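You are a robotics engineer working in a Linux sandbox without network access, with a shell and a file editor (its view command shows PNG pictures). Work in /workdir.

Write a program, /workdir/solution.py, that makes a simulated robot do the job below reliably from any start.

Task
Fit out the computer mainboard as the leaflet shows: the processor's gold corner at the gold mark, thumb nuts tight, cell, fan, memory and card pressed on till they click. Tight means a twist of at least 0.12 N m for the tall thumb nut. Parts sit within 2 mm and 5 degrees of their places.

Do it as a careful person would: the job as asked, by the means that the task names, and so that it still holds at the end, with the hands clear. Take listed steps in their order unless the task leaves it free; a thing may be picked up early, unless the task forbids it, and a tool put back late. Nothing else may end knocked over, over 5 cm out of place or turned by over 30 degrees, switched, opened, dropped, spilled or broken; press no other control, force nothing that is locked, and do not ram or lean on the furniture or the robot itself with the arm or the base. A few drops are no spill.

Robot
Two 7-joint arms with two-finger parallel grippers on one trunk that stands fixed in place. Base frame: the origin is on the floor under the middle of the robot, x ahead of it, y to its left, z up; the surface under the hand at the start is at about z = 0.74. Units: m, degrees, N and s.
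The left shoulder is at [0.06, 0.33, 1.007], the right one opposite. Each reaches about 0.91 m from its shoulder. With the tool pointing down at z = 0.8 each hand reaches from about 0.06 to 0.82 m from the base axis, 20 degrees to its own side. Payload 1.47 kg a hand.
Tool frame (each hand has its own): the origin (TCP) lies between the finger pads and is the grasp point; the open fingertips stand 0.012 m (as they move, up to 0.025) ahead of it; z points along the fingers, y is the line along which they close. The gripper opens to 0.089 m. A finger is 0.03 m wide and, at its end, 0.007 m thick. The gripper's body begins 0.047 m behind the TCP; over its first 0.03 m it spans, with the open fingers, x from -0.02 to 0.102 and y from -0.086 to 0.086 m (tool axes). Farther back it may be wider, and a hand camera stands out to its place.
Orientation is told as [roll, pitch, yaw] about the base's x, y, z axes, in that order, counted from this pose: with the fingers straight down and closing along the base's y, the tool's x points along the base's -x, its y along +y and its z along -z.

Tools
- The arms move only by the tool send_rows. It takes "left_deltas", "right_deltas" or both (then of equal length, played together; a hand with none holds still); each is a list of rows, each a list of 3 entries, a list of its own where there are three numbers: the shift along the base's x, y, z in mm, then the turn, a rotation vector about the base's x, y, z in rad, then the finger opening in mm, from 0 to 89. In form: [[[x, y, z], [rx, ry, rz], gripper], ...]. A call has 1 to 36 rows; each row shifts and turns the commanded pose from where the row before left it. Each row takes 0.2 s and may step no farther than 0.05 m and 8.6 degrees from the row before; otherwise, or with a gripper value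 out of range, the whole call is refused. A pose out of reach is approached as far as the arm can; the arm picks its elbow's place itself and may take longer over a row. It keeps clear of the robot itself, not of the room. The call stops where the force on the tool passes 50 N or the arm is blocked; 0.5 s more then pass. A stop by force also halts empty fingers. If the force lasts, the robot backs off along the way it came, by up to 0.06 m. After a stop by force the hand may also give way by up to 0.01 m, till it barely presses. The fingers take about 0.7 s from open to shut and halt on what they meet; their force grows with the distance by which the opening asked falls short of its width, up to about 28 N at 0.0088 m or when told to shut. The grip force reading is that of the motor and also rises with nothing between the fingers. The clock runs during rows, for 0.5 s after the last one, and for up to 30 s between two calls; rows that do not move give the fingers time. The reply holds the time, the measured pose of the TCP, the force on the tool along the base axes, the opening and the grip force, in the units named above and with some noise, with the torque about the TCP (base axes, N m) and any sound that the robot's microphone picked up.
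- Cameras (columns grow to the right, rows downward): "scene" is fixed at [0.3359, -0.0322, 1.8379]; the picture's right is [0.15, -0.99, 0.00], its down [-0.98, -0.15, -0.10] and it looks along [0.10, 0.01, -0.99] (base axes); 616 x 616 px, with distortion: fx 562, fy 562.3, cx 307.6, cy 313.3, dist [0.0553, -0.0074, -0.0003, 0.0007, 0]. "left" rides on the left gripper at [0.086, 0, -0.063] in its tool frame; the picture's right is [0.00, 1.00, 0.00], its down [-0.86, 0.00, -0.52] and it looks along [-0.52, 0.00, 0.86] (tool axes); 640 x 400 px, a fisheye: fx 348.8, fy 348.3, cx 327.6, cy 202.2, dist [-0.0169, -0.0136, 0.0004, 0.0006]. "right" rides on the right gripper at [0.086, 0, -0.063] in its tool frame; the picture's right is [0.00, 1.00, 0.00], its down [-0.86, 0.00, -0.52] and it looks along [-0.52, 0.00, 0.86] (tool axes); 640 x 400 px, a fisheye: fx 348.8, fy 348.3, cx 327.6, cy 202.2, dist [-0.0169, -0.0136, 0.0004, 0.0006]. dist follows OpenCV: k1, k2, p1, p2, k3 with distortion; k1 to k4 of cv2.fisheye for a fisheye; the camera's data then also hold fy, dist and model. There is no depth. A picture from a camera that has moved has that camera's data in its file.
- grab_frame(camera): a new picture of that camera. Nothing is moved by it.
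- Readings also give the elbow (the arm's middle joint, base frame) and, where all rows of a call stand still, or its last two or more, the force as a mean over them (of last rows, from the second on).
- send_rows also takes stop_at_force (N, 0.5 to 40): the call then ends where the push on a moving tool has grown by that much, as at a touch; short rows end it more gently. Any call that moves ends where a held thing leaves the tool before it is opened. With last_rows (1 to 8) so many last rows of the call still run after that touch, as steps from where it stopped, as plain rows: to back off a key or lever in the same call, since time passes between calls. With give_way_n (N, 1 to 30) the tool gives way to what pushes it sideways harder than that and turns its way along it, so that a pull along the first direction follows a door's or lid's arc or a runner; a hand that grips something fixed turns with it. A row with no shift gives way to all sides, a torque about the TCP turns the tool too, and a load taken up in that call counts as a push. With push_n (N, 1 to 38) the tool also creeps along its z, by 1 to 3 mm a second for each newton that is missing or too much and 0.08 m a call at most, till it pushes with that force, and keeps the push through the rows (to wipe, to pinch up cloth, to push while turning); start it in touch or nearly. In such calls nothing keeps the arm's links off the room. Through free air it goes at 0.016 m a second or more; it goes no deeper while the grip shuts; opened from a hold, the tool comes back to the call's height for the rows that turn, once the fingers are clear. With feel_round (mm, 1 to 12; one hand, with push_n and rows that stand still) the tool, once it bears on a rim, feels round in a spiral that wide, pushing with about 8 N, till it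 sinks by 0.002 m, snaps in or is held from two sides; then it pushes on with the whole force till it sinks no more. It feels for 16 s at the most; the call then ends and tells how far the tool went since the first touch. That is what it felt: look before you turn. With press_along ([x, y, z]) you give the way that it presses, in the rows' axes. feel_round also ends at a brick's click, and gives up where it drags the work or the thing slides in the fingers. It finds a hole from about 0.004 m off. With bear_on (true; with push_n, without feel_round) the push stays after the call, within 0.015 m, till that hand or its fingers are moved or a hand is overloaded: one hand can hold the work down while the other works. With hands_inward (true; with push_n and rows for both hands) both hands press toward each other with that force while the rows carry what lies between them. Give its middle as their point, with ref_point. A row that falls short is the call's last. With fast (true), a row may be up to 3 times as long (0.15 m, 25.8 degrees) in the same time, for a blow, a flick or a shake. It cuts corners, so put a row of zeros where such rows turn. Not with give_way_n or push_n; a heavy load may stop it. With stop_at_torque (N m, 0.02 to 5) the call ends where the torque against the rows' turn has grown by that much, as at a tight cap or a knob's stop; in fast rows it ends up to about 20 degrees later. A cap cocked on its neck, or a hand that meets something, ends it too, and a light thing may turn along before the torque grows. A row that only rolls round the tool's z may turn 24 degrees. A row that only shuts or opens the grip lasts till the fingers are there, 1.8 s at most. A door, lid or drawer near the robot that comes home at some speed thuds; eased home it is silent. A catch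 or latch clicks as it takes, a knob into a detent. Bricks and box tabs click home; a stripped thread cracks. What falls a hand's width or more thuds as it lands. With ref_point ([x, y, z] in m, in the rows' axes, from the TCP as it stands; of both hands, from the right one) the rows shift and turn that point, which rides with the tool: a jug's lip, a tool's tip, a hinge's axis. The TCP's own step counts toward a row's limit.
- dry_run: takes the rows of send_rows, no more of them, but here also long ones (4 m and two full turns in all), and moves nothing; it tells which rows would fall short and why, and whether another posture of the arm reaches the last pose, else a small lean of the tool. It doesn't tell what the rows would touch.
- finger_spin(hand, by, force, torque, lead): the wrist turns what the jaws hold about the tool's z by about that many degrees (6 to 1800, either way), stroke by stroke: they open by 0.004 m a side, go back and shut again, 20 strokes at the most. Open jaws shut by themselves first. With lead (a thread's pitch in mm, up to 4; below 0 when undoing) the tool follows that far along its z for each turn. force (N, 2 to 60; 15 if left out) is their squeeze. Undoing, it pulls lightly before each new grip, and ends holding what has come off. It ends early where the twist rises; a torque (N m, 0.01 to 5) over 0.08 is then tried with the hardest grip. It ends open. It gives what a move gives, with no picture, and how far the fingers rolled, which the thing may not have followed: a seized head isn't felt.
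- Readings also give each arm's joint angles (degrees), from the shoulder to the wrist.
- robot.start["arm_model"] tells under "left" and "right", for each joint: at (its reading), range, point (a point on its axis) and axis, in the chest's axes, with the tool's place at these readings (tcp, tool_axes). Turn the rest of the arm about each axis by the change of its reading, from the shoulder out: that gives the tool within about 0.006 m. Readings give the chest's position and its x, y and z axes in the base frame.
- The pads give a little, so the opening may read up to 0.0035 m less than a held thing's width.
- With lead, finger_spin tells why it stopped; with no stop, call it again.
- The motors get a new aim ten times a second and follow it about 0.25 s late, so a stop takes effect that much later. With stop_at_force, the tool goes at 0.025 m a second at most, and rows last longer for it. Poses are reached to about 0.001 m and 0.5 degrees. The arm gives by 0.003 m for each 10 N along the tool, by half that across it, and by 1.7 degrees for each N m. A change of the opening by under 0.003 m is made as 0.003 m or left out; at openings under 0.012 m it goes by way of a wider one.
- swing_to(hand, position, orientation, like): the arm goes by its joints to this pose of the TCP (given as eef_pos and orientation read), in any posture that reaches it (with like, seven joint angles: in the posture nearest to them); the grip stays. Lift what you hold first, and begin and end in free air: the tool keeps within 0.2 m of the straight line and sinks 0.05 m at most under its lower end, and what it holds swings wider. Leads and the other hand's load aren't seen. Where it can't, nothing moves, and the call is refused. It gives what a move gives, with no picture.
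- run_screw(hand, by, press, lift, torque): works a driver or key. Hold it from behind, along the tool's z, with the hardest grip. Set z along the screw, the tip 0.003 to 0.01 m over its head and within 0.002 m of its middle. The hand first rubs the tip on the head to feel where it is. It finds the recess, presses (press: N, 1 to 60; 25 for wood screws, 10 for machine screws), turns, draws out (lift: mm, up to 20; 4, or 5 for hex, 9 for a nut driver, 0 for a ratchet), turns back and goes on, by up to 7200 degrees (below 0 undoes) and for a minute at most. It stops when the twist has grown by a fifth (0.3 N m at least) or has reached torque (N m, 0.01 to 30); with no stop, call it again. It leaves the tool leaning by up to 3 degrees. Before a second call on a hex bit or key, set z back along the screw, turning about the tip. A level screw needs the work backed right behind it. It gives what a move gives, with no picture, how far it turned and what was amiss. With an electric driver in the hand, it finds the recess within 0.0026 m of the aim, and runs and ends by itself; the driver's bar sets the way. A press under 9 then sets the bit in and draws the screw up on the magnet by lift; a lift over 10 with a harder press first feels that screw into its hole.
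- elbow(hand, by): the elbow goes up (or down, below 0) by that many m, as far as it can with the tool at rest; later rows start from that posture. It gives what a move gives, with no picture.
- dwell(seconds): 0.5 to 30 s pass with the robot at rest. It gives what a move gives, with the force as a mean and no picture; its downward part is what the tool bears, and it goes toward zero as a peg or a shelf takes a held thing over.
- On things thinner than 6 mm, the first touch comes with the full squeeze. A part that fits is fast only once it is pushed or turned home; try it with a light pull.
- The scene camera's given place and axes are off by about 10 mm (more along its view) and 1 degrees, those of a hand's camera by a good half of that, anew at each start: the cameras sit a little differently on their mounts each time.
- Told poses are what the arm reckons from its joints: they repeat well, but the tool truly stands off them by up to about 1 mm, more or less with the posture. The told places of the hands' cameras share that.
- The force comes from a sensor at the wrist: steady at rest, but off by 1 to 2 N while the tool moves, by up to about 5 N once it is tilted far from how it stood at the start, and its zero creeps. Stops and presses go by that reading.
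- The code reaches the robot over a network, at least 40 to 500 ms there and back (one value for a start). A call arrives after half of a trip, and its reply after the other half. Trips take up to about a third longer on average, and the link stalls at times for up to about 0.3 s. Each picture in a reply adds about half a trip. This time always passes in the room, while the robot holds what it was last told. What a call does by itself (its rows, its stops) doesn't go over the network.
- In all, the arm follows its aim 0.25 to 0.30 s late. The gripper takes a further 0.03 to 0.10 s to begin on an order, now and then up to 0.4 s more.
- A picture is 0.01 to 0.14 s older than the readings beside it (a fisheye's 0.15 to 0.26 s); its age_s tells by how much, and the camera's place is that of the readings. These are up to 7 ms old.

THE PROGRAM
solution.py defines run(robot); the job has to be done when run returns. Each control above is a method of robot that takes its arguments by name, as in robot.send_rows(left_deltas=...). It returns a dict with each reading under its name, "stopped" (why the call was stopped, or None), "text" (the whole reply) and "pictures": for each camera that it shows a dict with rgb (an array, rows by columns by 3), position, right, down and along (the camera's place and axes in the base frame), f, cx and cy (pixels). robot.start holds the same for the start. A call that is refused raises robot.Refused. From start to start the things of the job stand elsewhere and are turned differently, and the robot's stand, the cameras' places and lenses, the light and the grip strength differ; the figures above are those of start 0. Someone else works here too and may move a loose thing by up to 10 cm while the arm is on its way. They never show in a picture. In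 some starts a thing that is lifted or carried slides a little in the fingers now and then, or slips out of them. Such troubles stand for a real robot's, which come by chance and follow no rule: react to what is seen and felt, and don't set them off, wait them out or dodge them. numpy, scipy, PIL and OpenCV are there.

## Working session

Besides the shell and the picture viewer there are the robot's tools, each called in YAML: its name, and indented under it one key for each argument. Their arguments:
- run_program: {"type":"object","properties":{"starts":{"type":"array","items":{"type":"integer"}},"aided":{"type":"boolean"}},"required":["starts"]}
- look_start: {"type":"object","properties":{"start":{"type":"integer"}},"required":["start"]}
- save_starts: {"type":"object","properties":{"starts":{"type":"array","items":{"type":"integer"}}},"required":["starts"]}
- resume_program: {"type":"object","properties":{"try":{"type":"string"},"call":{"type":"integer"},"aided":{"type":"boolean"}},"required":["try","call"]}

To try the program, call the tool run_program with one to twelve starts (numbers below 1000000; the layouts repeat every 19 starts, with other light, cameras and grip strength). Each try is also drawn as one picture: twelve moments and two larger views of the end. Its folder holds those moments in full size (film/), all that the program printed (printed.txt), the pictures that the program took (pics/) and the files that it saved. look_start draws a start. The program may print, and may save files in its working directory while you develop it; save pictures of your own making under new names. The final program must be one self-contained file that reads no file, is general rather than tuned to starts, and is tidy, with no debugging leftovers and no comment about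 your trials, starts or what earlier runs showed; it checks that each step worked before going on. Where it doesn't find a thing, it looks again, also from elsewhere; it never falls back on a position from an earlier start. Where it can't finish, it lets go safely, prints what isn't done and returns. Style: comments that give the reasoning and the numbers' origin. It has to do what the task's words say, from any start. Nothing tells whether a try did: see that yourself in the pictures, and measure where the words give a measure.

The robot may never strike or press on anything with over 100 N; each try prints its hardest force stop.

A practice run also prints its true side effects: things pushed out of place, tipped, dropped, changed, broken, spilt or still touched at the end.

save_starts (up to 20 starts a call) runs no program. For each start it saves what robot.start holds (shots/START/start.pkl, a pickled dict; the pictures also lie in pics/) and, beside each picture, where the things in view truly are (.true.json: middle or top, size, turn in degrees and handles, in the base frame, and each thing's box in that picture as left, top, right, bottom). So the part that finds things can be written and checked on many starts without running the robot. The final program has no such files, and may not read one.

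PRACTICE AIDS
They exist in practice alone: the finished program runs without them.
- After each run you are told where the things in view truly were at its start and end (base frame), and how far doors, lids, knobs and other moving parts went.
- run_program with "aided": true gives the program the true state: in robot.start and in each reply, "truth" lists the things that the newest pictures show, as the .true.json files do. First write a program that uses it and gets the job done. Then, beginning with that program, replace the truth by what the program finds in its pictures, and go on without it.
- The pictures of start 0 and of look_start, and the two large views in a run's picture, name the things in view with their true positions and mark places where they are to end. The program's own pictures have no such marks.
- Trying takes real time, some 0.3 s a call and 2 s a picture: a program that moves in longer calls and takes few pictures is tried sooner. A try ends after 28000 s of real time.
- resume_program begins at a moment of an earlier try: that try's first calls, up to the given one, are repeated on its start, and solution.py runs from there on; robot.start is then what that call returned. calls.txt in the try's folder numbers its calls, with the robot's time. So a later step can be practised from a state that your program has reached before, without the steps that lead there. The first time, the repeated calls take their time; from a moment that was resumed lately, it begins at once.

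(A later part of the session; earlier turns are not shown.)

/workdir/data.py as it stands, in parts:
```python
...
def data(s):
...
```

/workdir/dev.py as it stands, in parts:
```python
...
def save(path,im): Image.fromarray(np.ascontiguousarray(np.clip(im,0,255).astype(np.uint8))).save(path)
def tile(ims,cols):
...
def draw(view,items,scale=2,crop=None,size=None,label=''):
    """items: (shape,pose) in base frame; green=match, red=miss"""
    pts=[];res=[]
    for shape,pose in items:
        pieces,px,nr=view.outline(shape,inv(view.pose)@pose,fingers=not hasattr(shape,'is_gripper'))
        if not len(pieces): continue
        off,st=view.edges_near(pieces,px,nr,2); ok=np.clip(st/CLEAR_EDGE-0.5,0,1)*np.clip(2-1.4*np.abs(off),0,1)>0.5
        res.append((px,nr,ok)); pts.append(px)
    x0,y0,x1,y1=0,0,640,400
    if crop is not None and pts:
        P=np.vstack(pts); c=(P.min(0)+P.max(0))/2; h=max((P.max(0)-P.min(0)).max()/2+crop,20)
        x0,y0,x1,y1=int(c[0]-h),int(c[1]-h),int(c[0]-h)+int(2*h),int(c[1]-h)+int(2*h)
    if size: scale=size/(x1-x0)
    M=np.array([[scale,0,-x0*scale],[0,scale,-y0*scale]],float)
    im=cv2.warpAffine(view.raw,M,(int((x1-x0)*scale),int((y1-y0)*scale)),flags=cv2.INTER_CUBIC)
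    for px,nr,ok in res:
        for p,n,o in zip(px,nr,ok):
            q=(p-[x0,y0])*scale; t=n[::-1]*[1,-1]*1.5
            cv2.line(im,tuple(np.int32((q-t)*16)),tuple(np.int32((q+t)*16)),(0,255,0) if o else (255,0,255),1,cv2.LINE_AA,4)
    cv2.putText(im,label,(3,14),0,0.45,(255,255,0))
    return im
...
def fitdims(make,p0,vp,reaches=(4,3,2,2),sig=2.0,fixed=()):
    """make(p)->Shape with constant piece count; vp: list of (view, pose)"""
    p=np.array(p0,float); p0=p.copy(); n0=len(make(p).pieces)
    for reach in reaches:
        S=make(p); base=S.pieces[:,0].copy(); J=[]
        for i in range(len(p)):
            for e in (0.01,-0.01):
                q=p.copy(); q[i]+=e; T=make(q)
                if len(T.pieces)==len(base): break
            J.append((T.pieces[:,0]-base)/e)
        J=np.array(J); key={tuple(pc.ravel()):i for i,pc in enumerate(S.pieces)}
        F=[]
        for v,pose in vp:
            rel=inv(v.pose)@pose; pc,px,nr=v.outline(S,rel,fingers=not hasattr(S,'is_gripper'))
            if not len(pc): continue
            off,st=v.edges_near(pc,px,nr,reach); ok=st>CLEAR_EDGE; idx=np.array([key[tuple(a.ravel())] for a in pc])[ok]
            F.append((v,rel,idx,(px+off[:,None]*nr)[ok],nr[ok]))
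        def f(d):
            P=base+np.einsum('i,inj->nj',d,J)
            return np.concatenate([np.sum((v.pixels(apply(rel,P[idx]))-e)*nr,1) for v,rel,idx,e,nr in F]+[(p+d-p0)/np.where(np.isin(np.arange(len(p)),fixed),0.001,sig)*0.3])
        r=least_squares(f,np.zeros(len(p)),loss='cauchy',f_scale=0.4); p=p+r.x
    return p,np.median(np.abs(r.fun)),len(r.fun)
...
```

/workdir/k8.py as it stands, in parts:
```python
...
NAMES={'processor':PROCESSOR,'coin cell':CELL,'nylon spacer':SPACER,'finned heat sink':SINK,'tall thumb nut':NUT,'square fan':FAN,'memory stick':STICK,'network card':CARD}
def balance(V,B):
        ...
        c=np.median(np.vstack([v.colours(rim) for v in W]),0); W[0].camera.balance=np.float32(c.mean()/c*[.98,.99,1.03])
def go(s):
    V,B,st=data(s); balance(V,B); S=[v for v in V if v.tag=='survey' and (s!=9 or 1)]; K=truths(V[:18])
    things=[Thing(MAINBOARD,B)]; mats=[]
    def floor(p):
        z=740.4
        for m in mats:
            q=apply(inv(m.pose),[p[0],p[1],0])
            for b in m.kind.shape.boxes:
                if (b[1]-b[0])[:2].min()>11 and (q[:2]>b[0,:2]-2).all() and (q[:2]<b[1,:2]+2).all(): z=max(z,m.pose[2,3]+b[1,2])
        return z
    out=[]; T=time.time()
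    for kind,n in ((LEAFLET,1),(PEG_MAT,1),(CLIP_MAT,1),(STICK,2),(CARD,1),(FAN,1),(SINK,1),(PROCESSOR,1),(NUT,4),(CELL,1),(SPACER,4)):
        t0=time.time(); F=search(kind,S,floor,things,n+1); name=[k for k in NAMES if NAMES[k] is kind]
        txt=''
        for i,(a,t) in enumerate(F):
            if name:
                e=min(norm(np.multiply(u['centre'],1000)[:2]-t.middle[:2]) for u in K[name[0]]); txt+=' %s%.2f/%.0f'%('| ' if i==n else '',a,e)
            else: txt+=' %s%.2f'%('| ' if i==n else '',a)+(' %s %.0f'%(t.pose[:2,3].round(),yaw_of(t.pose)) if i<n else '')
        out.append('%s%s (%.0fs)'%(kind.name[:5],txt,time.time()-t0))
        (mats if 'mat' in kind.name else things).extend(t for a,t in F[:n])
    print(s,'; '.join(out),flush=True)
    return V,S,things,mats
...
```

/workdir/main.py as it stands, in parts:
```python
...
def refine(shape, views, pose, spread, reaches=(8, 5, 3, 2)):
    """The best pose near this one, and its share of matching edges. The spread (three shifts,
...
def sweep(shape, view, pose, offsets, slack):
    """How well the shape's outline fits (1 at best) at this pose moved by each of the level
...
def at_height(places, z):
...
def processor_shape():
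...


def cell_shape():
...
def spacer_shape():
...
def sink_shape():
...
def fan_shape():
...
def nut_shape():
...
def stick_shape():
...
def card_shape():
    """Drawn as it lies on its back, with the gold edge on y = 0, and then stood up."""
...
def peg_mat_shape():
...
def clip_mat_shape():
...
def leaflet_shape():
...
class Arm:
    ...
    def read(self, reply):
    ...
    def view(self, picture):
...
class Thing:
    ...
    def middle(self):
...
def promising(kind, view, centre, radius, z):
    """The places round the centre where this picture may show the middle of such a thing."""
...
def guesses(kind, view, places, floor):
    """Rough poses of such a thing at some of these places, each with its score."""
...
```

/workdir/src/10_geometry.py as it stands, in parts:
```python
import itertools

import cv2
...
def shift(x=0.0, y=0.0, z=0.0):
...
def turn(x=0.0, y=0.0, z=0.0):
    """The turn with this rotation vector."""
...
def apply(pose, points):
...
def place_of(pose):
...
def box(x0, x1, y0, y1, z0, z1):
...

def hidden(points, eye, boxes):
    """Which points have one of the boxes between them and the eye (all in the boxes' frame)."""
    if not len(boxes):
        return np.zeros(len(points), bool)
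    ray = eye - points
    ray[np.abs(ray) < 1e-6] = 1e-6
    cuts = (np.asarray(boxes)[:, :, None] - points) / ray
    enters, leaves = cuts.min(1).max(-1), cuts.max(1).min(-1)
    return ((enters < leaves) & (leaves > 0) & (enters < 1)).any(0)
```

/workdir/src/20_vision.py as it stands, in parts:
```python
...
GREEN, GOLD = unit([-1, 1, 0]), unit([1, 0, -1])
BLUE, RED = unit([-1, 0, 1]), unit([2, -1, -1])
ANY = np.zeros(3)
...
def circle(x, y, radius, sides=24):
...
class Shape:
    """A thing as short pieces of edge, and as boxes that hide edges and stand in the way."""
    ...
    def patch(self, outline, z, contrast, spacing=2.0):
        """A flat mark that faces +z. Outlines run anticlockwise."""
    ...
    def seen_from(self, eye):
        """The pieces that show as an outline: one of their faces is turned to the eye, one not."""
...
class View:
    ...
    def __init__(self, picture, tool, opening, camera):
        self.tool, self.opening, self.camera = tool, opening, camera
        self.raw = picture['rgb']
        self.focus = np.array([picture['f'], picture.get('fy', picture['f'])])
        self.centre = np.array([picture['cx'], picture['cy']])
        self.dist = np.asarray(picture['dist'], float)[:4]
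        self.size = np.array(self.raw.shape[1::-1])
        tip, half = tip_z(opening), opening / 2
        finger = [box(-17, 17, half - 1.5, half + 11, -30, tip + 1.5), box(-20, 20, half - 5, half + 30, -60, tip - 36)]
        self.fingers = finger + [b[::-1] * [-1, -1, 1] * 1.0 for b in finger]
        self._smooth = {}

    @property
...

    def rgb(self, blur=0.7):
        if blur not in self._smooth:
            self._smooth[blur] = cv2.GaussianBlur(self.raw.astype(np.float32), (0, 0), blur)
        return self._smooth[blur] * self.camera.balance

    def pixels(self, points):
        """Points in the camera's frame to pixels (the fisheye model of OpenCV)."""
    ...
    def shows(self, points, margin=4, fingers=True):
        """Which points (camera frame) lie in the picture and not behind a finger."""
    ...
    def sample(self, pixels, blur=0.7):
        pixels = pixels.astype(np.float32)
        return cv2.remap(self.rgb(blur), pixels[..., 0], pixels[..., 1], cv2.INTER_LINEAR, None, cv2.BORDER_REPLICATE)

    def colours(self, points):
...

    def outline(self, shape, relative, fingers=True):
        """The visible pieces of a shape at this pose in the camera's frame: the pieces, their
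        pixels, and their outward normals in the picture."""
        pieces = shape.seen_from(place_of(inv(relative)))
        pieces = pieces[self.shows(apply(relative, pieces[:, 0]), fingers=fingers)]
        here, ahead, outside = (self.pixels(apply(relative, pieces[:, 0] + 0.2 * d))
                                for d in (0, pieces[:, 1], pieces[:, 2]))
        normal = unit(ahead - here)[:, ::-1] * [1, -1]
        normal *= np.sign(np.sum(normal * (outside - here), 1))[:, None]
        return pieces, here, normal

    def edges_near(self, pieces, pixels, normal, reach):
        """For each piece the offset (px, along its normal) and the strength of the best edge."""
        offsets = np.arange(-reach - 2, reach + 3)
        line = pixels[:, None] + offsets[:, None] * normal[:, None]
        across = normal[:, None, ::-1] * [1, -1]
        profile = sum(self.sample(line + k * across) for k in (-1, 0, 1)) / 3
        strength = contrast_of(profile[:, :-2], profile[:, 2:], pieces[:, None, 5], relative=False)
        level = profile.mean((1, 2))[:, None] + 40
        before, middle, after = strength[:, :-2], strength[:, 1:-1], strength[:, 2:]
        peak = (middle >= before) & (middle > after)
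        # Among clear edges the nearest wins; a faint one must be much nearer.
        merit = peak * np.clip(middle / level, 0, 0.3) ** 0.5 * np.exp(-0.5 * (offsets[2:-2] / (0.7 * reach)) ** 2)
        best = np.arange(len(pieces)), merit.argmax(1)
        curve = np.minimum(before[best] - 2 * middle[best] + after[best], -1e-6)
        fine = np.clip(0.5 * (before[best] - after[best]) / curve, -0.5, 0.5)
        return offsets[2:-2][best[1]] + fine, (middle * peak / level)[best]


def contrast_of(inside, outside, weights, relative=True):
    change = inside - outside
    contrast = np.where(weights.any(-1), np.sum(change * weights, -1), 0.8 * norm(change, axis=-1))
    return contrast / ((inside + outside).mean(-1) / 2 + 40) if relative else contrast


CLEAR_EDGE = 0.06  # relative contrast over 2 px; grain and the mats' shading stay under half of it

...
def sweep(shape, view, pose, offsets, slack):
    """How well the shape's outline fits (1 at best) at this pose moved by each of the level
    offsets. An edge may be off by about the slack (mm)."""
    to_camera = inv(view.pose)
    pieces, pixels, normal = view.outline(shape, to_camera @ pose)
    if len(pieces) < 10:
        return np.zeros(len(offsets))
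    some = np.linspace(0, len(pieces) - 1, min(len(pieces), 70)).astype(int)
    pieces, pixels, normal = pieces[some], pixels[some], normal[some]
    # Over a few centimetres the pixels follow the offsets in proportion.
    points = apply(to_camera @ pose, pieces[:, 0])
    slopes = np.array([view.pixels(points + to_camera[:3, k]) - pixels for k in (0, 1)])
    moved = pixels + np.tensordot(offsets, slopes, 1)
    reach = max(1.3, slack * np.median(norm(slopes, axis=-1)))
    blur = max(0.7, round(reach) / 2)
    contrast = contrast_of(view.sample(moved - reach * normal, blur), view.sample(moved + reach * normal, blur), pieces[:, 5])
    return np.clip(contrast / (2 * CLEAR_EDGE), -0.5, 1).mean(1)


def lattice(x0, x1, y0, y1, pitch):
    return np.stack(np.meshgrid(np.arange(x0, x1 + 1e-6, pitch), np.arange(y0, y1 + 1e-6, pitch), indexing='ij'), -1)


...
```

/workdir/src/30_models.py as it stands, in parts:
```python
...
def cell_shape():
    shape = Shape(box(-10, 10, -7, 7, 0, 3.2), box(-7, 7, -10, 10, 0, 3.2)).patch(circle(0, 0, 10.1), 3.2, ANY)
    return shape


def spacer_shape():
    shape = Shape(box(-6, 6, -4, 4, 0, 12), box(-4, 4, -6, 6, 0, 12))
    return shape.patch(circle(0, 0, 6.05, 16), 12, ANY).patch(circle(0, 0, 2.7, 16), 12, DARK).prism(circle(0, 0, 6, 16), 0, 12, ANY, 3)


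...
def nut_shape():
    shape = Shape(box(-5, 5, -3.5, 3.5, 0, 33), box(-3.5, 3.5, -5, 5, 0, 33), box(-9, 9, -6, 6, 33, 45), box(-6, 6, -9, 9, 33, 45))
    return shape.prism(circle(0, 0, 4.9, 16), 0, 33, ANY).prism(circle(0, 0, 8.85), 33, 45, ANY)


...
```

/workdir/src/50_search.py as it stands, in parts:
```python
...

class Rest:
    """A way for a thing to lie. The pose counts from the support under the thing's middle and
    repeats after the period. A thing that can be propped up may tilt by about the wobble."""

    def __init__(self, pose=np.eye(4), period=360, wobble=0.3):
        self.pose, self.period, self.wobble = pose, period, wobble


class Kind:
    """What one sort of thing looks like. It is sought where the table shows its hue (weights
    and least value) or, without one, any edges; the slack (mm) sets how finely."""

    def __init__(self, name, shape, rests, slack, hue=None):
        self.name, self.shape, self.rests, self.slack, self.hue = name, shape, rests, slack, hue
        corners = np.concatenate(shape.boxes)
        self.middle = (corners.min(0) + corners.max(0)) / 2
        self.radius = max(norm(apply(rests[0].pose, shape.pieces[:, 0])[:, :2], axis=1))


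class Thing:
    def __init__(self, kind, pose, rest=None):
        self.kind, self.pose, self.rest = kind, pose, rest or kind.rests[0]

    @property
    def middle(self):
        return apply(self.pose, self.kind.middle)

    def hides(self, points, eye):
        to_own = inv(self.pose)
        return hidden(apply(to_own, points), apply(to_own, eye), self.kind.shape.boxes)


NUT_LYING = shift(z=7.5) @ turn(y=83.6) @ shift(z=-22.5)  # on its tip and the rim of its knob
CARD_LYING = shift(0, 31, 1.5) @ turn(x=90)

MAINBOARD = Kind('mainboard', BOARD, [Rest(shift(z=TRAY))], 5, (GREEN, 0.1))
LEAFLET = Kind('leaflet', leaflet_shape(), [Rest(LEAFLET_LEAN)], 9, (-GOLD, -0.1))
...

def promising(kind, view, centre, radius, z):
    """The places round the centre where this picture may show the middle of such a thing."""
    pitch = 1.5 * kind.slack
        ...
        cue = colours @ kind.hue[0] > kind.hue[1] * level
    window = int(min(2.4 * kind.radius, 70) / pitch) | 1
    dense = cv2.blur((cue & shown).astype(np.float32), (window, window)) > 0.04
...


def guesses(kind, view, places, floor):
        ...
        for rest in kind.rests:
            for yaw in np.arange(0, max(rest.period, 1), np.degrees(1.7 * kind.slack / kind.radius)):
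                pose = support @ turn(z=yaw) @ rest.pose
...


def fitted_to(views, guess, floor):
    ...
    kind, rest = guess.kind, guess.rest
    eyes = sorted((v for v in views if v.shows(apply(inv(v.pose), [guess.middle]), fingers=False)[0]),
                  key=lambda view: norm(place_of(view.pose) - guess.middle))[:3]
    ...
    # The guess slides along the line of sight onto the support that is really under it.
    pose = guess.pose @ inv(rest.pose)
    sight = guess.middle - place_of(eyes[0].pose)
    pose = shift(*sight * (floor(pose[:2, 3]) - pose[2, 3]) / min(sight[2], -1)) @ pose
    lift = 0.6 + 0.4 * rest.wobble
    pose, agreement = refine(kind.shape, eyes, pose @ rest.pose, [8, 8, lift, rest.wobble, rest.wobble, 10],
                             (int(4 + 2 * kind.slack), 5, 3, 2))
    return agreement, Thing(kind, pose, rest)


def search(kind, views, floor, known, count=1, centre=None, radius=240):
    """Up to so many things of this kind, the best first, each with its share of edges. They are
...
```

View /workdir/v/a.png

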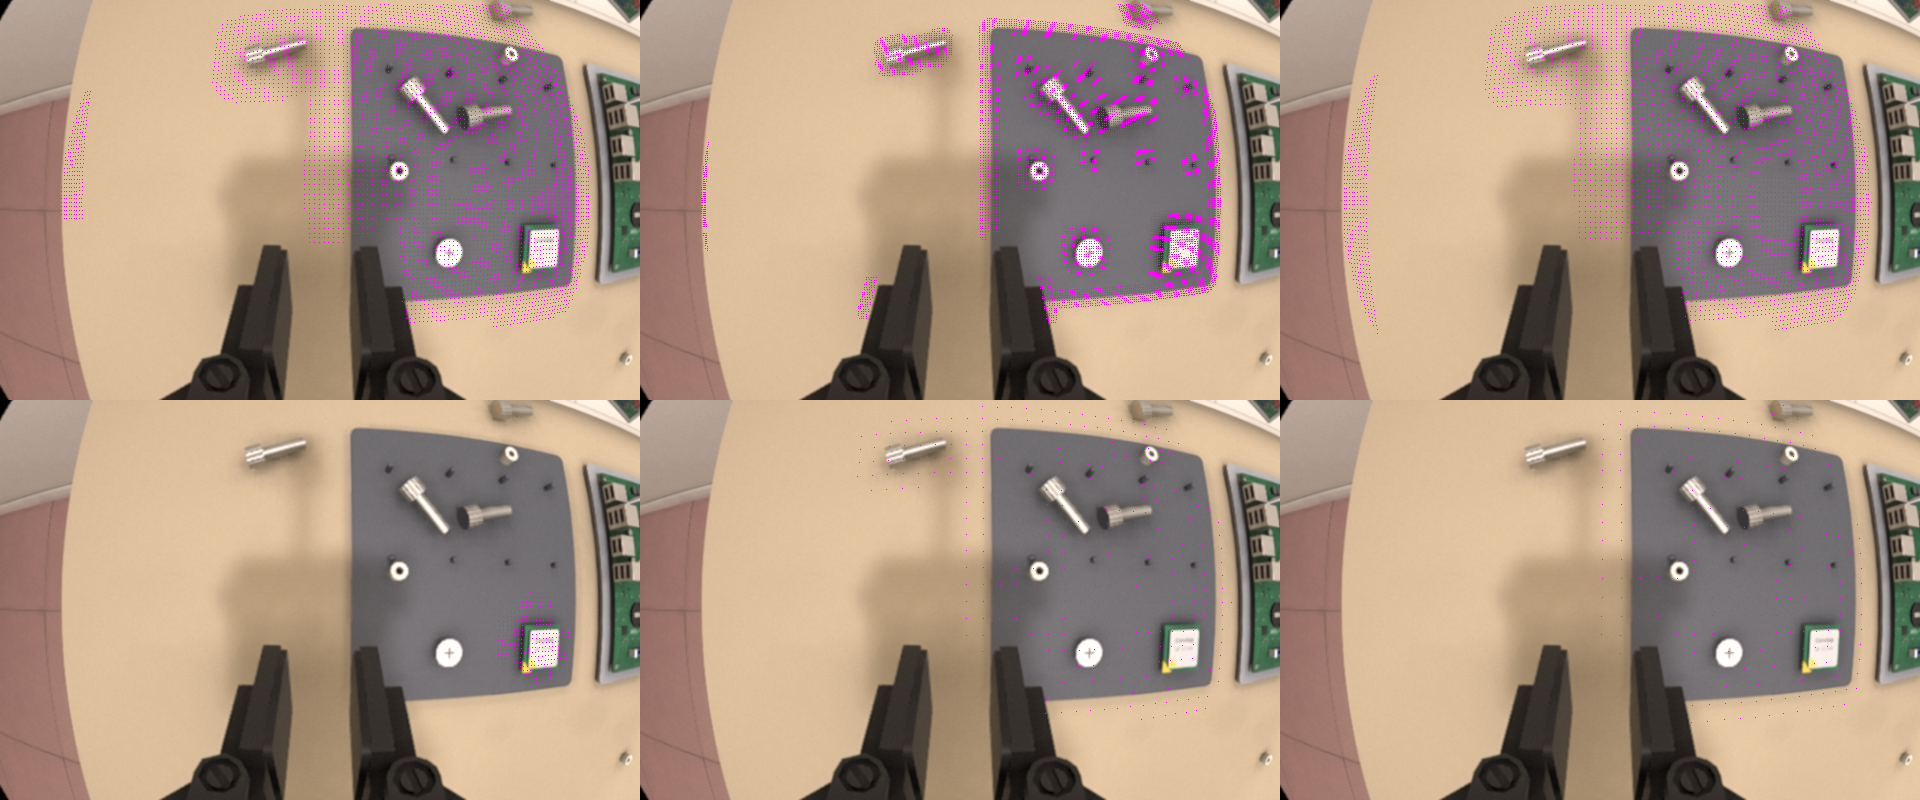

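```bash
cd /workdir; python - <<'E'
s=open('src/20_vision.py').read()
s=s.replace("""    def rgb(self, blur=0.7):
        if blur not in self._smooth:
            self._smooth[blur] = cv2.GaussianBlur(self.raw.astype(np.float32), (0, 0), blur)
        return self._smooth[blur] * self.camera.balance

""","")
s=s.replace("""        pixels = pixels.astype(np.float32)
        return cv2.remap(self.rgb(blur), pixels[..., 0], pixels[..., 1], cv2.INTER_LINEAR, None, cv2.BORDER_REPLICATE)
""","""        picture = smoothed(self, blur, tuple(self.camera.balance))
        return cv2.remap(picture, pixels.astype(np.float32), None, cv2.INTER_LINEAR, None, cv2.BORDER_REPLICATE)
""")
s=s.replace("        self._smooth = {}\n","")
s=s.replace('''def contrast_of(''','''@functools.lru_cache(maxsize=8)
def smoothed(view, blur, balance):
    return cv2.GaussianBlur(view.raw * np.float32(balance), (0, 0), blur)


def contrast_of(''')
s=s.replace("""    change = inside - outside
    contrast = np.where(weights.any(-1), np.sum(change * weights, -1), 0.8 * norm(change, axis=-1))
    return contrast / ((inside + outside).mean(-1) / 2 + 40) if relative else contrast
""","""    change = inside - outside
    contrast = np.where(weights.any(-1), np.einsum('...j,...j', change, weights),
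                        0.8 * np.sqrt(np.einsum('...j,...j', change, change)))
    return contrast / (np.einsum('...j->...', inside + outside) / 6 + 40) if relative else contrast
""")
open('src/20_vision.py','w').write(s)
s=open('src/10_geometry.py').read().replace("import itertools\n","import functools\nimport itertools\n"); open('src/10_geometry.py','w').write(s)
s=open('src/50_search.py').read()
a=s.index('class Rest'); b=s.index('class Thing')
s=s[:a]+'''class Rest:
    """A way for a thing to lie. The pose counts from the support under the thing's middle, and
    it may be turned by any of the yaws. A thing that can be propped up tilts by about the wobble."""

    def __init__(self, pose=np.eye(4), yaws=(0, 360), wobble=0.3):
        self.pose, self.yaws, self.wobble = pose, yaws, wobble


ROUND = (0, 1)


class Kind:
    """What one sort of thing looks like. It is sought where its hue (weights and least value)
    or, without one, any edge shows within the window (mm). The slack (mm) sets how finely."""

    def __init__(self, name, shape, rests, slack, window, hue=None):
        self.name, self.shape, self.rests, self.slack, self.window, self.hue = name, shape, rests, slack, window, hue
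        corners = np.concatenate(shape.boxes)
        self.middle = (corners.min(0) + corners.max(0)) / 2
        self.radius = max(norm(apply(rests[0].pose, shape.pieces[:, 0])[:, :2], axis=1))


'''+s[b:]
a=s.index('MAINBOARD ='); b=s.index('def promising')
s=s[:a]+'''MAINBOARD = Kind('mainboard', BOARD, [Rest(shift(z=TRAY))], 5, 60, (GREEN, 0.1))
LEAFLET = Kind('leaflet', leaflet_shape(), [Rest(LEAFLET_LEAN, (-15, 15))], 5, 30)
PEG_MAT = Kind('peg mat', peg_mat_shape(), [Rest()], 8, 30, (-GOLD, -0.08))
CLIP_MAT = Kind('clip mat', clip_mat_shape(), [Rest()], 8, 30, (-GOLD, -0.08))
PROCESSOR = Kind('processor', processor_shape(), [Rest()], 2.5, 45, (GREEN, 0.12))
CELL = Kind('cell', cell_shape(), [Rest(yaws=ROUND)], 1.5, 24)
SPACER = Kind('spacer', spacer_shape(), [Rest(yaws=ROUND)], 1.3, 12)
SINK = Kind('heat sink', sink_shape(), [Rest(yaws=(0, 180))], 3, 50)
NUT = Kind('thumb nut', nut_shape(), [Rest(NUT_LYING, wobble=6), Rest(yaws=ROUND, wobble=2)], 2.3, 16)
FAN = Kind('fan', fan_shape(), [Rest(yaws=(0, 90))], 3, 25, (BLUE, 0.25))
STICK = Kind('memory stick', stick_shape(), [Rest(wobble=3)], 3, 25, (RED, 0.5))
CARD = Kind('card', card_shape(), [Rest(CARD_LYING, wobble=5)], 3.5, 35, (BLUE, 0.25))


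'''+s[b:]
s=s.replace("window = int(min(2.4 * kind.radius, 70) / pitch) | 1","window = int(kind.window / pitch) | 1").replace("> 0.04\n","> 0.1\n")
s=s.replace("np.arange(0, max(rest.period, 1), np","np.arange(*rest.yaws, np")
open('src/50_search.py','w').write(s)
s=open('k8.py').read()
s=s.replace("F=search(kind,S,floor,things,n+1)","F=search(kind,S,floor,things,n+1,*((place_of(B)+[190,0,0],200) if kind is LEAFLET else ()))")
open('k8.py','w').write(s)
E
export OMP_NUM_THREADS=1 OPENBLAS_NUM_THREADS=1; python k8.py 0 1 4 & sleep 1;  python k8.py 2 3 5; wait
```

```text
0 leafl 0.51 [734. 181.] 1 | 0.28 (1s); peg m 0.77 [628. 260.] -90 | 0.19 (5s); clip  0.76 [ 687. -262.] -83 | 0.50 (3s); memor 0.61/0 0.56/1 | 0.42/33 (1s); card 0.74/1 | 0.21/21 (1s); fan 1.00/2 | 0.18/232 (0s); heat  0.67/1 | 0.18/114 (11s); proce 0.75/1 | 0.09/503 (1s); thumb 0.66/4 0.59/1 0.55/504 0.39/21 | 0.39/489 (6s); cell 1.00/0 | 0.49/510 (1s); space 0.90/0 0.87/0 0.77/0 0.41/396 | 0.39/424 (1s)
2 leafl 0.42 [782. 133.] -0 | 0.41 (1s); peg m 0.44 [679. 261.] -90 | 0.15 (6s); clip  0.57 [ 737. -207.] -92 | 0.37 (3s); memor 0.60/1 0.55/3 | 0.43/33 (1s); card 0.86/1 | 0.20/53 (1s); fan 1.00/1 | 0.40/179 (0s); heat  0.61/1 | 0.26/262 (12s); proce 0.81/2 | 0.18/557 (1s); thumb 0.61/2 0.54/2 0.50/319 0.47/306 | 0.43/111 (7s); cell 0.67/1 | 0.58/438 (1s); space 0.92/1 0.72/2 0.69/1 0.66/2 | 0.54/360 (1s)
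1 leafl 0.37 [ 726. -145.] 0 | 0.00 (1s); peg m 0.71 [628. 210.] -90 | 0.20 (7s); clip  0.88 [ 691. -268.] -89 | 0.34 (4s); memor 0.66/3 0.66/1 | 0.41/37 (1s); card 0.64/1 | 0.25/20 (2s); fan 0.36/5 | 0.33/196 (0s); heat  0.23/243 | 0.20/224 (12s); proce 0.76/0 | 0.21/611 (2s); thumb 0.65/512 0.59/1 0.55/1 0.54/461 | 0.49/99 (7s); cell 1.00/0 | 0.51/186 (1s); space 0.94/0 0.92/0 0.86/1 0.73/2 | 0.61/271 (1s)
3 leafl 0.16 [742. 133.] 4 | 0.14 (1s); peg m 0.53 [627. 259.] -89 | 0.39 (6s); clip  0.83 [ 654. -261.] 100 | 0.43 (3s); memor 0.66/3 0.59/0 | 0.51/23 (1s); card 0.77/0 | 0.16/40 (1s); fan 0.67/0 | 0.37/274 (0s); heat  0.63/1 | 0.20/233 (11s); proce 0.56/1 | 0.17/559 (1s); thumb 0.57/547 0.49/292 0.42/416 0.38/20 | 0.38/356 (7s); cell 0.71/0 | 0.48/537 (1s); space 0.75/1 0.73/0 0.67/1 0.61/1 | 0.54/477 (1s)
5 leafl 0.15 [626. 204.] -0 | 0.14 (1s); peg m 0.74 [628. 360.] -90 | 0.16 (6s); clip  0.65 [ 658. -136.] -88 | 0.40 (3s); memor 0.68/1 0.43/29 | 0.41/30 (2s); card 0.66/1 | 0.19/21 (1s); fan 0.88/1 | 0.31/254 (0s); heat  0.76/0 | 0.24/253 (11s); proce 0.79/1 | 0.12/525 (1s); thumb 0.41/293 0.41/435 0.40/325 0.38/292 | 0.35/326 (6s); cell 0.99/1 | 0.54/490 (1s); space 0.93/1 0.92/0 0.92/1 0.86/1 | 0.48/479 (1s)
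4 leafl 0.14 [729. -99.] 6 | 0.13 (1s); peg m 0.52 [563. 301.] -65 | 0.26 (6s); clip  0.60 [ 671. -228.] -95 | 0.33 (3s); memor 0.61/1 0.38/30 | 0.37/29 (1s); card 0.76/2 | 0.23/21 (2s); fan 1.00/0 | 0.24/325 (0s); heat  0.61/1 | 0.27/161 (12s); proce 0.52/1 | 0.11/560 (2s); thumb 0.60/451 0.56/2 0.49/464 0.45/512 | 0.42/470 (6s); cell 0.66/0 | 0.53/197 (1s); space 0.68/1 0.68/0 0.58/1 0.55/316 | 0.48/47 (1s)
```

```bash
cd /workdir; cat > k9.py <<'E'
from k8 import *
V,B,st=data(1); balance(V,B); S=[v for v in V if v.tag=='survey']
P=shift(801,51,740.4)@LEAFLET_LEAN
P2,sh=refine(LEAFLET.shape,S,P,[8,8,.5,.3,.3,2],(14,8,5,3,2)); print(ps(P2),sh)
ims=[draw(S[i],[(LEAFLET.shape,P2)],1) for i in (0,1,5)]
v=S[0]; Q=promising(LEAFLET,v,np.array([808,-35]),200,745.); im=v.raw.copy(); px=v.pixels(apply(inv(v.pose),at_height(Q,745.))).astype(int); im[px[:,1],px[:,0]]=(255,0,255); ims.append(im)
print(sweep(LEAFLET.shape,v,P2,np.array([[0,0],[3,0],[-3,0],[0,20.]]),5))
for g in sorted(guesses(LEAFLET,v,Q,lambda p:740.4),key=lambda a:-a[0])[:5]: print(g[0],ps(g[1].pose))
save('v/a.png',tile(ims,2))
E
export OMP_NUM_THREADS=1 OPENBLAS_NUM_THREADS=1; python k9.py
```

```text
[801.1  57.  740.4] yaw -0.6 tilt 60.0 0.5992521880194919
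[0.97 0.86 1.   0.65]
0.9755300051729751 [803.   57.5 740.4] yaw -1.8 tilt 60.0
0.8592548023810839 [803.   65.  740.4] yaw -1.8 tilt 60.0
0.8091756012578363 [803.   50.  740.4] yaw 0.3 tilt 60.0
0.7572269790399763 [803.  -17.5 740.4] yaw -1.8 tilt 60.0
0.748685090489746 [ 795.5 -152.5  740.4] yaw -1.8 tilt 60.0
```

View /workdir/v/a.png

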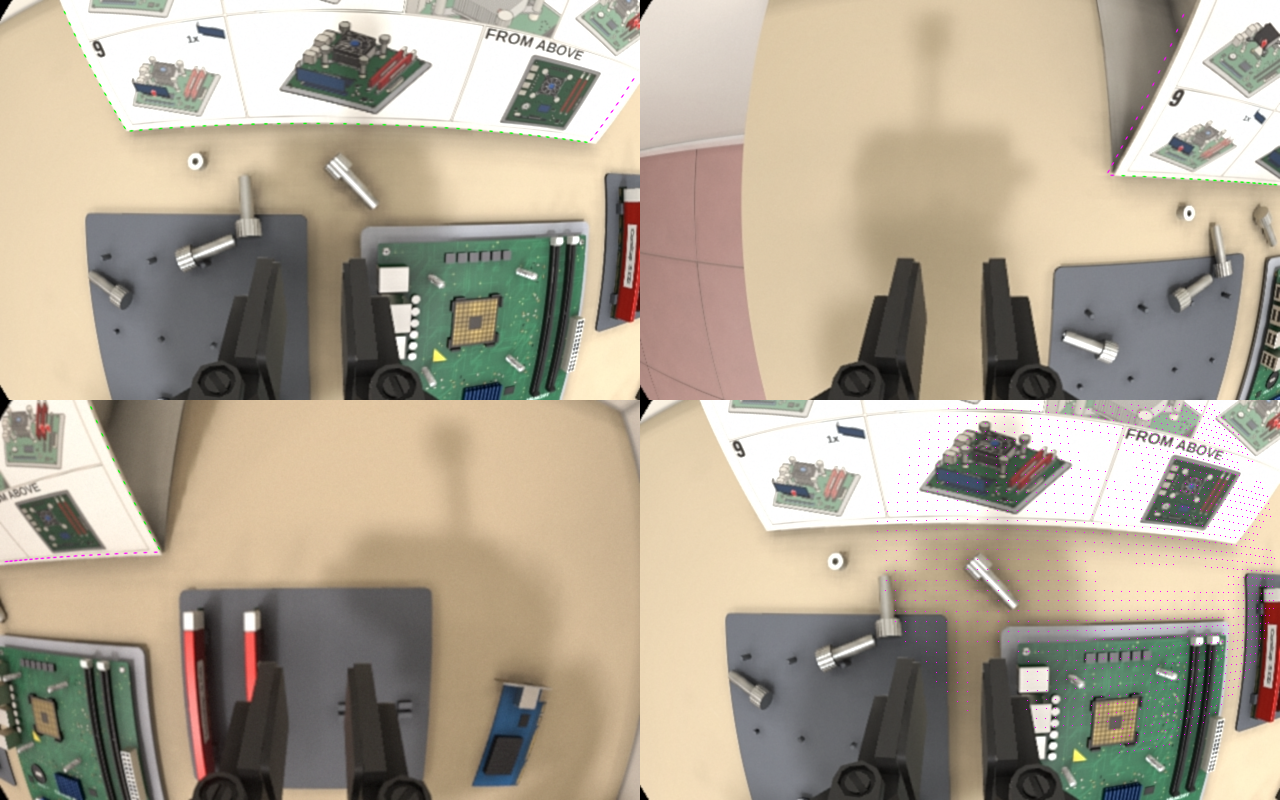

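```bash
cd /workdir; python - <<'E'
s=open('src/20_vision.py').read()
s=s.replace('''    def outline(self, shape, relative, fingers=True):
        """The visible pieces of a shape at this pose in the camera's frame: the pieces, their
        pixels, and their outward normals in the picture."""
        pieces = shape.seen_from(place_of(inv(relative)))
        pieces = pieces[self.shows(apply(relative, pieces[:, 0]), fingers=fingers)]
''','''    def outline(self, shape, relative):
        """The visible pieces of a shape at this pose in the camera's frame: the pieces, their
        pixels, and their outward normals in the picture."""
        return self.trace(shape.seen_from(place_of(inv(relative))), relative)

    def trace(self, pieces, relative):
        pieces = pieces[self.shows(apply(relative, pieces[:, 0]))]
''')
s=s.replace('''    pieces, pixels, normal = view.outline(shape, to_camera @ pose)
    if len(pieces) < 10:
        return np.zeros(len(offsets))
    some = np.linspace(0, len(pieces) - 1, min(len(pieces), 70)).astype(int)
    pieces, pixels, normal = pieces[some], pixels[some], normal[some]
''','''    whole = shape.seen_from(apply(inv(pose), place_of(view.pose)))
    whole = whole[np.linspace(0, len(whole) - 1, min(len(whole), 80)).astype(int)]
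    pieces, pixels, normal = view.trace(whole, to_camera @ pose)
    if len(pieces) < 8:
        return np.zeros(len(offsets))
''')
s=s.replace("    return np.clip(contrast / (2 * CLEAR_EDGE), -0.5, 1).mean(1)","    return np.clip(contrast / (2 * CLEAR_EDGE), -0.5, 1).sum(1) / max(len(pieces), 0.7 * len(whole))")
open('src/20_vision.py','w').write(s)
s=open('dev.py').read().replace(",fingers=not hasattr(shape,'is_gripper')","").replace(",fingers=not hasattr(S,'is_gripper')",""); open('dev.py','w').write(s)
s=open('src/50_search.py').read()
a=s.index("    eyes = sorted("); b=s.index("    lift = ")
s=s[:a]+'''    pose = guess.pose @ inv(rest.pose)
    foot = place_of(pose)
    eyes = sorted((v for v in views if v.shows(apply(inv(v.pose), foot), fingers=False)),
                  key=lambda view: norm(place_of(view.pose) - foot))[:3]
    if not eyes:
        return 0.0, guess
    # The guess slides along the line of sight onto the support that is really under it.
    sight = foot - place_of(eyes[0].pose)
    pose = shift(*sight * (floor(foot) - foot[2]) / sight[2]) @ pose
'''+s[b:]
open('src/50_search.py','w').write(s)
E
export OMP_NUM_THREADS=1 OPENBLAS_NUM_THREADS=1; python k8.py 0 1 4 & sleep 1;  python k8.py 2 3 5; wait
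```

```text
0 leafl 0.81 [799.  28.] 0 | 0.67 (1s); peg m 0.77 [628. 260.] -90 | 0.59 (8s); clip  0.76 [ 687. -262.] -83 | 0.50 (4s); memor 0.61/0 0.58/5 | 0.42/33 (1s); card 0.74/1 | 0.28/22 (1s); fan 1.00/2 | 0.17/235 (0s); heat  0.67/1 | 0.22/140 (14s); proce 0.76/1 | 0.17/513 (2s); thumb 0.66/4 0.59/1 0.39/405 0.39/21 | 0.36/488 (9s); cell 1.00/0 | 0.49/510 (1s); space 0.90/0 0.87/0 0.77/0 0.41/396 | 0.39/424 (2s)
2 leafl 0.72 [847.  -0.] 1 | 0.52 (1s); peg m 0.44 [679. 261.] -90 | 0.33 (8s); clip  0.57 [ 737. -207.] -92 | 0.42 (4s); memor 0.60/1 0.54/1 | 0.43/33 (2s); card 0.86/1 | 0.10/28 (1s); fan 0.98/1 | 0.40/179 (0s); heat  0.61/1 | 0.25/226 (16s); proce 0.81/2 | 0.20/557 (1s); thumb 0.61/2 0.54/2 0.50/319 0.50/302 | 0.47/306 (11s); cell 0.67/1 | 0.51/468 (1s); space 0.92/1 0.72/2 0.69/1 0.66/2 | 0.50/395 (2s)
1 leafl 0.59 [801.  57.] -1 | 0.55 (2s); peg m 0.71 [628. 210.] -90 | 0.58 (12s); clip  0.88 [ 691. -268.] -89 | 0.28 (4s); memor 0.66/3 0.66/1 | 0.47/32 (1s); card 0.64/1 | 0.25/20 (2s); fan 0.36/5 | 0.33/196 (1s); heat  0.26/253 | 0.22/257 (17s); proce 0.76/0 | 0.22/611 (2s); thumb 0.65/512 0.60/322 0.59/1 0.55/1 | 0.55/509 (9s); cell 1.00/0 | 0.51/186 (1s); space 0.94/0 0.92/0 0.86/1 0.73/2 | 0.64/320 (1s)
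3 leafl 0.67 [797.  19.] 0 | 0.43 (1s); peg m 0.53 [627. 259.] -89 | 0.39 (9s); clip  0.76 [ 654. -261.] -80 | 0.43 (6s); memor 0.59/0 0.57/3 | 0.51/22 (2s); card 0.77/0 | 0.15/40 (2s); fan 0.67/0 | 0.37/274 (0s); heat  0.63/1 | 0.21/239 (17s); proce 0.56/1 | 0.18/560 (1s); thumb 0.57/547 0.51/1 0.49/5 0.47/346 | 0.41/44 (8s); cell 0.71/0 | 0.62/206 (1s); space 0.75/1 0.73/0 0.67/1 0.61/1 | 0.54/477 (1s)
4 leafl 0.52 [788. -99.] -1 | 0.39 (1s); peg m 0.52 [563. 301.] -65 | 0.20 (7s); clip  0.63 [ 671. -232.] 85 | 0.33 (5s); memor 0.61/1 0.38/30 | 0.34/4 (2s); card 0.75/2 | 0.21/20 (2s); fan 1.00/0 | 0.24/325 (0s); heat  0.73/1 | 0.24/162 (13s); proce 0.52/1 | 0.10/595 (2s); thumb 0.56/2 0.49/469 0.47/452 0.45/512 | 0.42/455 (8s); cell 0.66/0 | 0.53/197 (1s); space 0.77/1 0.68/1 0.68/0 0.58/1 | 0.56/316 (1s)
5 leafl 0.65 [796. 114.] 0 | 0.60 (1s); peg m 0.74 [628. 360.] -90 | 0.17 (8s); clip  0.65 [ 658. -136.] -88 | 0.40 (6s); memor 0.68/1 0.43/29 | 0.41/30 (2s); card 0.66/1 | 0.19/21 (1s); fan 0.88/1 | 0.23/268 (0s); heat  0.76/0 | 0.25/300 (14s); proce 0.79/1 | 0.16/340 (2s); thumb 0.43/323 0.41/293 0.38/292 0.35/114 | 0.34/304 (9s); cell 0.99/1 | 0.51/213 (1s); space 0.93/1 0.92/0 0.92/1 0.86/1 | 0.42/348 (1s)
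```

```bash
cd /workdir; cat > k9.py <<'E'
from k8 import *
ims=[]
for s in map(int,sys.argv[2:]):
    V,S,things,mats,floor,K=go(s,sys.argv[1]); name=[n for n in NAMES if n.endswith(sys.argv[1])][0]; kind=NAMES[name]
    def near(t): return min((v for v in S if v.shows(apply(inv(v.pose),t.middle[None]))[0]),key=lambda v:norm(place_of(v.pose)-t.middle),default=S[0])
    F=search(kind,S,floor,things,5)
    ims+=[draw(near(t),[(kind.shape,t.pose)],crop=14,size=190,label='%.2f'%a) for a,t in F]+[np.zeros((1,1,3))]*(5-len(F))
    row=[]
    for u in K[name][:4]:
        a,t=search(kind,S,floor,[],1,np.multiply(u['centre'],1000),7)[0]; v=near(t)
        row.append(draw(v,[(kind.shape,t.pose)],crop=14,size=190,label='T %.2f sw %.2f e%.0f'%(a,sweep(kind.shape,v,t.pose,np.zeros((1,2)),kind.slack)[0],norm(t.middle-np.multiply(u['centre'],1000)))))
    ims+=row+[np.zeros((1,1,3))]*(4-len(row))
save('v/a.png',tile(ims,9))
E
python - <<'E'
s=open('/workdir/k8.py').read()
s=s.replace("def go(s):","def go(s,until=None):").replace("        t0=time.time(); F=search","        if until and any(k.endswith(until) and NAMES[k] is kind for k in NAMES): return V,S,things,mats,floor,K\n        t0=time.time(); F=search")
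open('/workdir/k8.py','w').write(s)
E
export OMP_NUM_THREADS=1 OPENBLAS_NUM_THREADS=1; python k9.py nut 0 1 3 4 5
```

```text
(no output)
```

View /workdir/v/a.png

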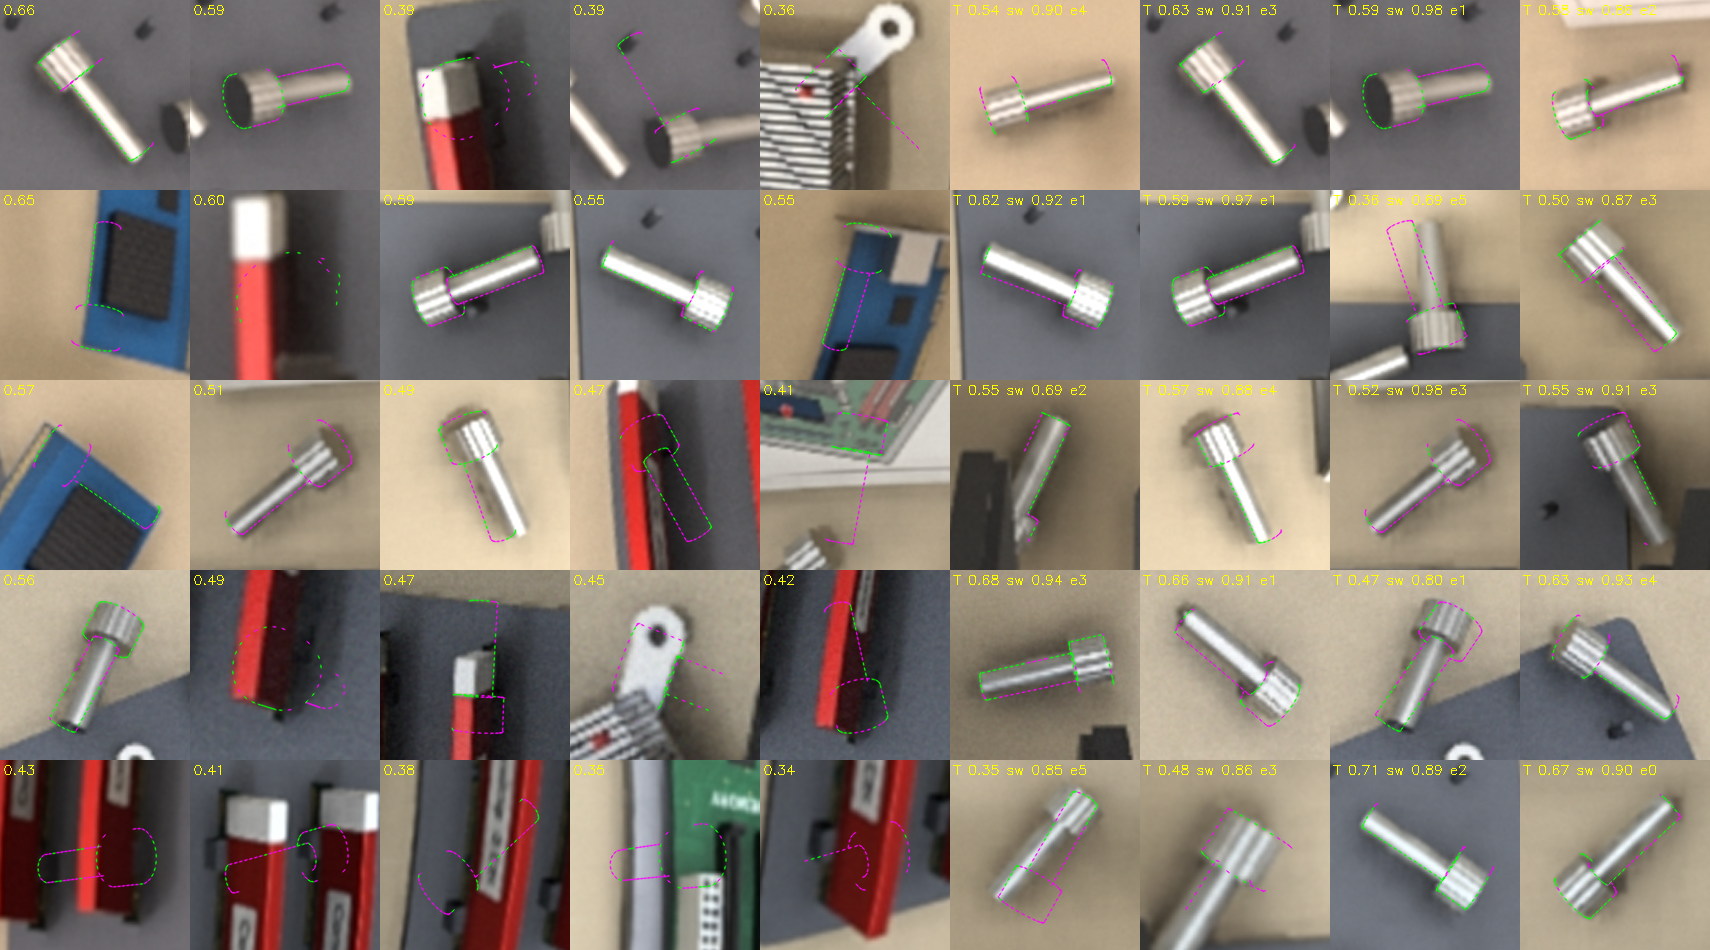

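```bash
cd /workdir; python - <<'E'
s=open('src/10_geometry.py').read()
s=s.replace('''def hidden(''','''def disc(radius, z0, z1):
    """Three boxes that make up a cylinder, to within 4 % of its radius."""
    return [box(-a, a, -b, b, z0, z1) for a, b in radius * np.array([(0.96, 0.4), (0.73, 0.73), (0.4, 0.96)])]


def hidden(''')
open('src/10_geometry.py','w').write(s)
s=open('src/30_models.py').read()
s=s.replace("""    shape = Shape(box(-10, 10, -7, 7, 0, 3.2), box(-7, 7, -10, 10, 0, 3.2)).patch(circle(0, 0, 10.1), 3.2, ANY)
    return shape
""","""    return Shape(*disc(10, 0, 3.2)).patch(circle(0, 0, 10.1), 3.2, ANY)
""")
s=s.replace("Shape(box(-6, 6, -4, 4, 0, 12), box(-4, 4, -6, 6, 0, 12))","Shape(*disc(6, 0, 12))")
s=s.replace("Shape(box(-5, 5, -3.5, 3.5, 0, 33), box(-3.5, 3.5, -5, 5, 0, 33), box(-9, 9, -6, 6, 33, 45), box(-6, 6, -9, 9, 33, 45))","Shape(*disc(4.9, 0, 33), *disc(8.85, 33, 45))")
open('src/30_models.py','w').write(s)
s=open('src/20_vision.py').read()
a=s.index("    contrast = contrast_of(view.sample(moved - reach"); b=s.index("def lattice")
s=s[:a]+'''    inside, outside, beyond = (view.sample(moved + k * reach * normal, blur) for k in (-1, 1, 2.5))
    fit = np.clip(contrast_of(inside, outside, pieces[:, 5]) / (2 * CLEAR_EDGE), -0.5, 1)
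    # An edge of any colour is found all over clutter, so it counts only with plain ground beyond.
    plain = ~pieces[:, 5].any(-1)
    fit[:, plain] -= np.clip(contrast_of(outside[:, plain], beyond[:, plain], ANY) / (2 * CLEAR_EDGE) - 0.5, 0, 1)
    return fit.sum(1) / max(len(pieces), 0.7 * len(whole))


'''+s[b:]
s=s.replace("""        best = np.arange(len(pieces)), merit.argmax(1)
""","""        # Bright metal has highlights just inside its outline, so of its edges the outermost wins.
        farther_out = np.maximum.accumulate((middle * peak)[:, ::-1], 1)[:, ::-1]
        farther_out = np.c_[farther_out[:, 1:], np.zeros(len(pieces))] * ~pieces[:, 5].any(-1)[:, None]
        merit /= 1 + np.clip(farther_out / level / CLEAR_EDGE, 0, 1.5) ** 2 * OUTER
        best = np.arange(len(pieces)), merit.argmax(1)
""").replace("CLEAR_EDGE = 0.06","OUTER = 0.5\nCLEAR_EDGE = 0.06")
open('src/20_vision.py','w').write(s)
E
cat > k10.py <<'E'
from k8 import *
import k8
def truthpose(u,kind):
    c=np.multiply(u['centre'],1000)
    return shift(*c)@turn(z=u['yaw'])@shift(*-kind.middle)
def cache(s):
    V,B,st=data(s); balance(V,B); S=[v for v in V if v.tag=='survey']
    V_,S,things,mats,floor,K=go(s,'stick')
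    pickle.dump((things,mats),open('/tmp/known%d.pkl'%s,'wb')); print(s,[ps(t.pose) for t in things[1:]+mats],flush=True)
if __name__=='__main__':
    for s in map(int,sys.argv[1:]): cache(s)
E
export OMP_NUM_THREADS=1 OPENBLAS_NUM_THREADS=1; python k9.py nut 0 1 3 4 5
```

```text
(no output)
```

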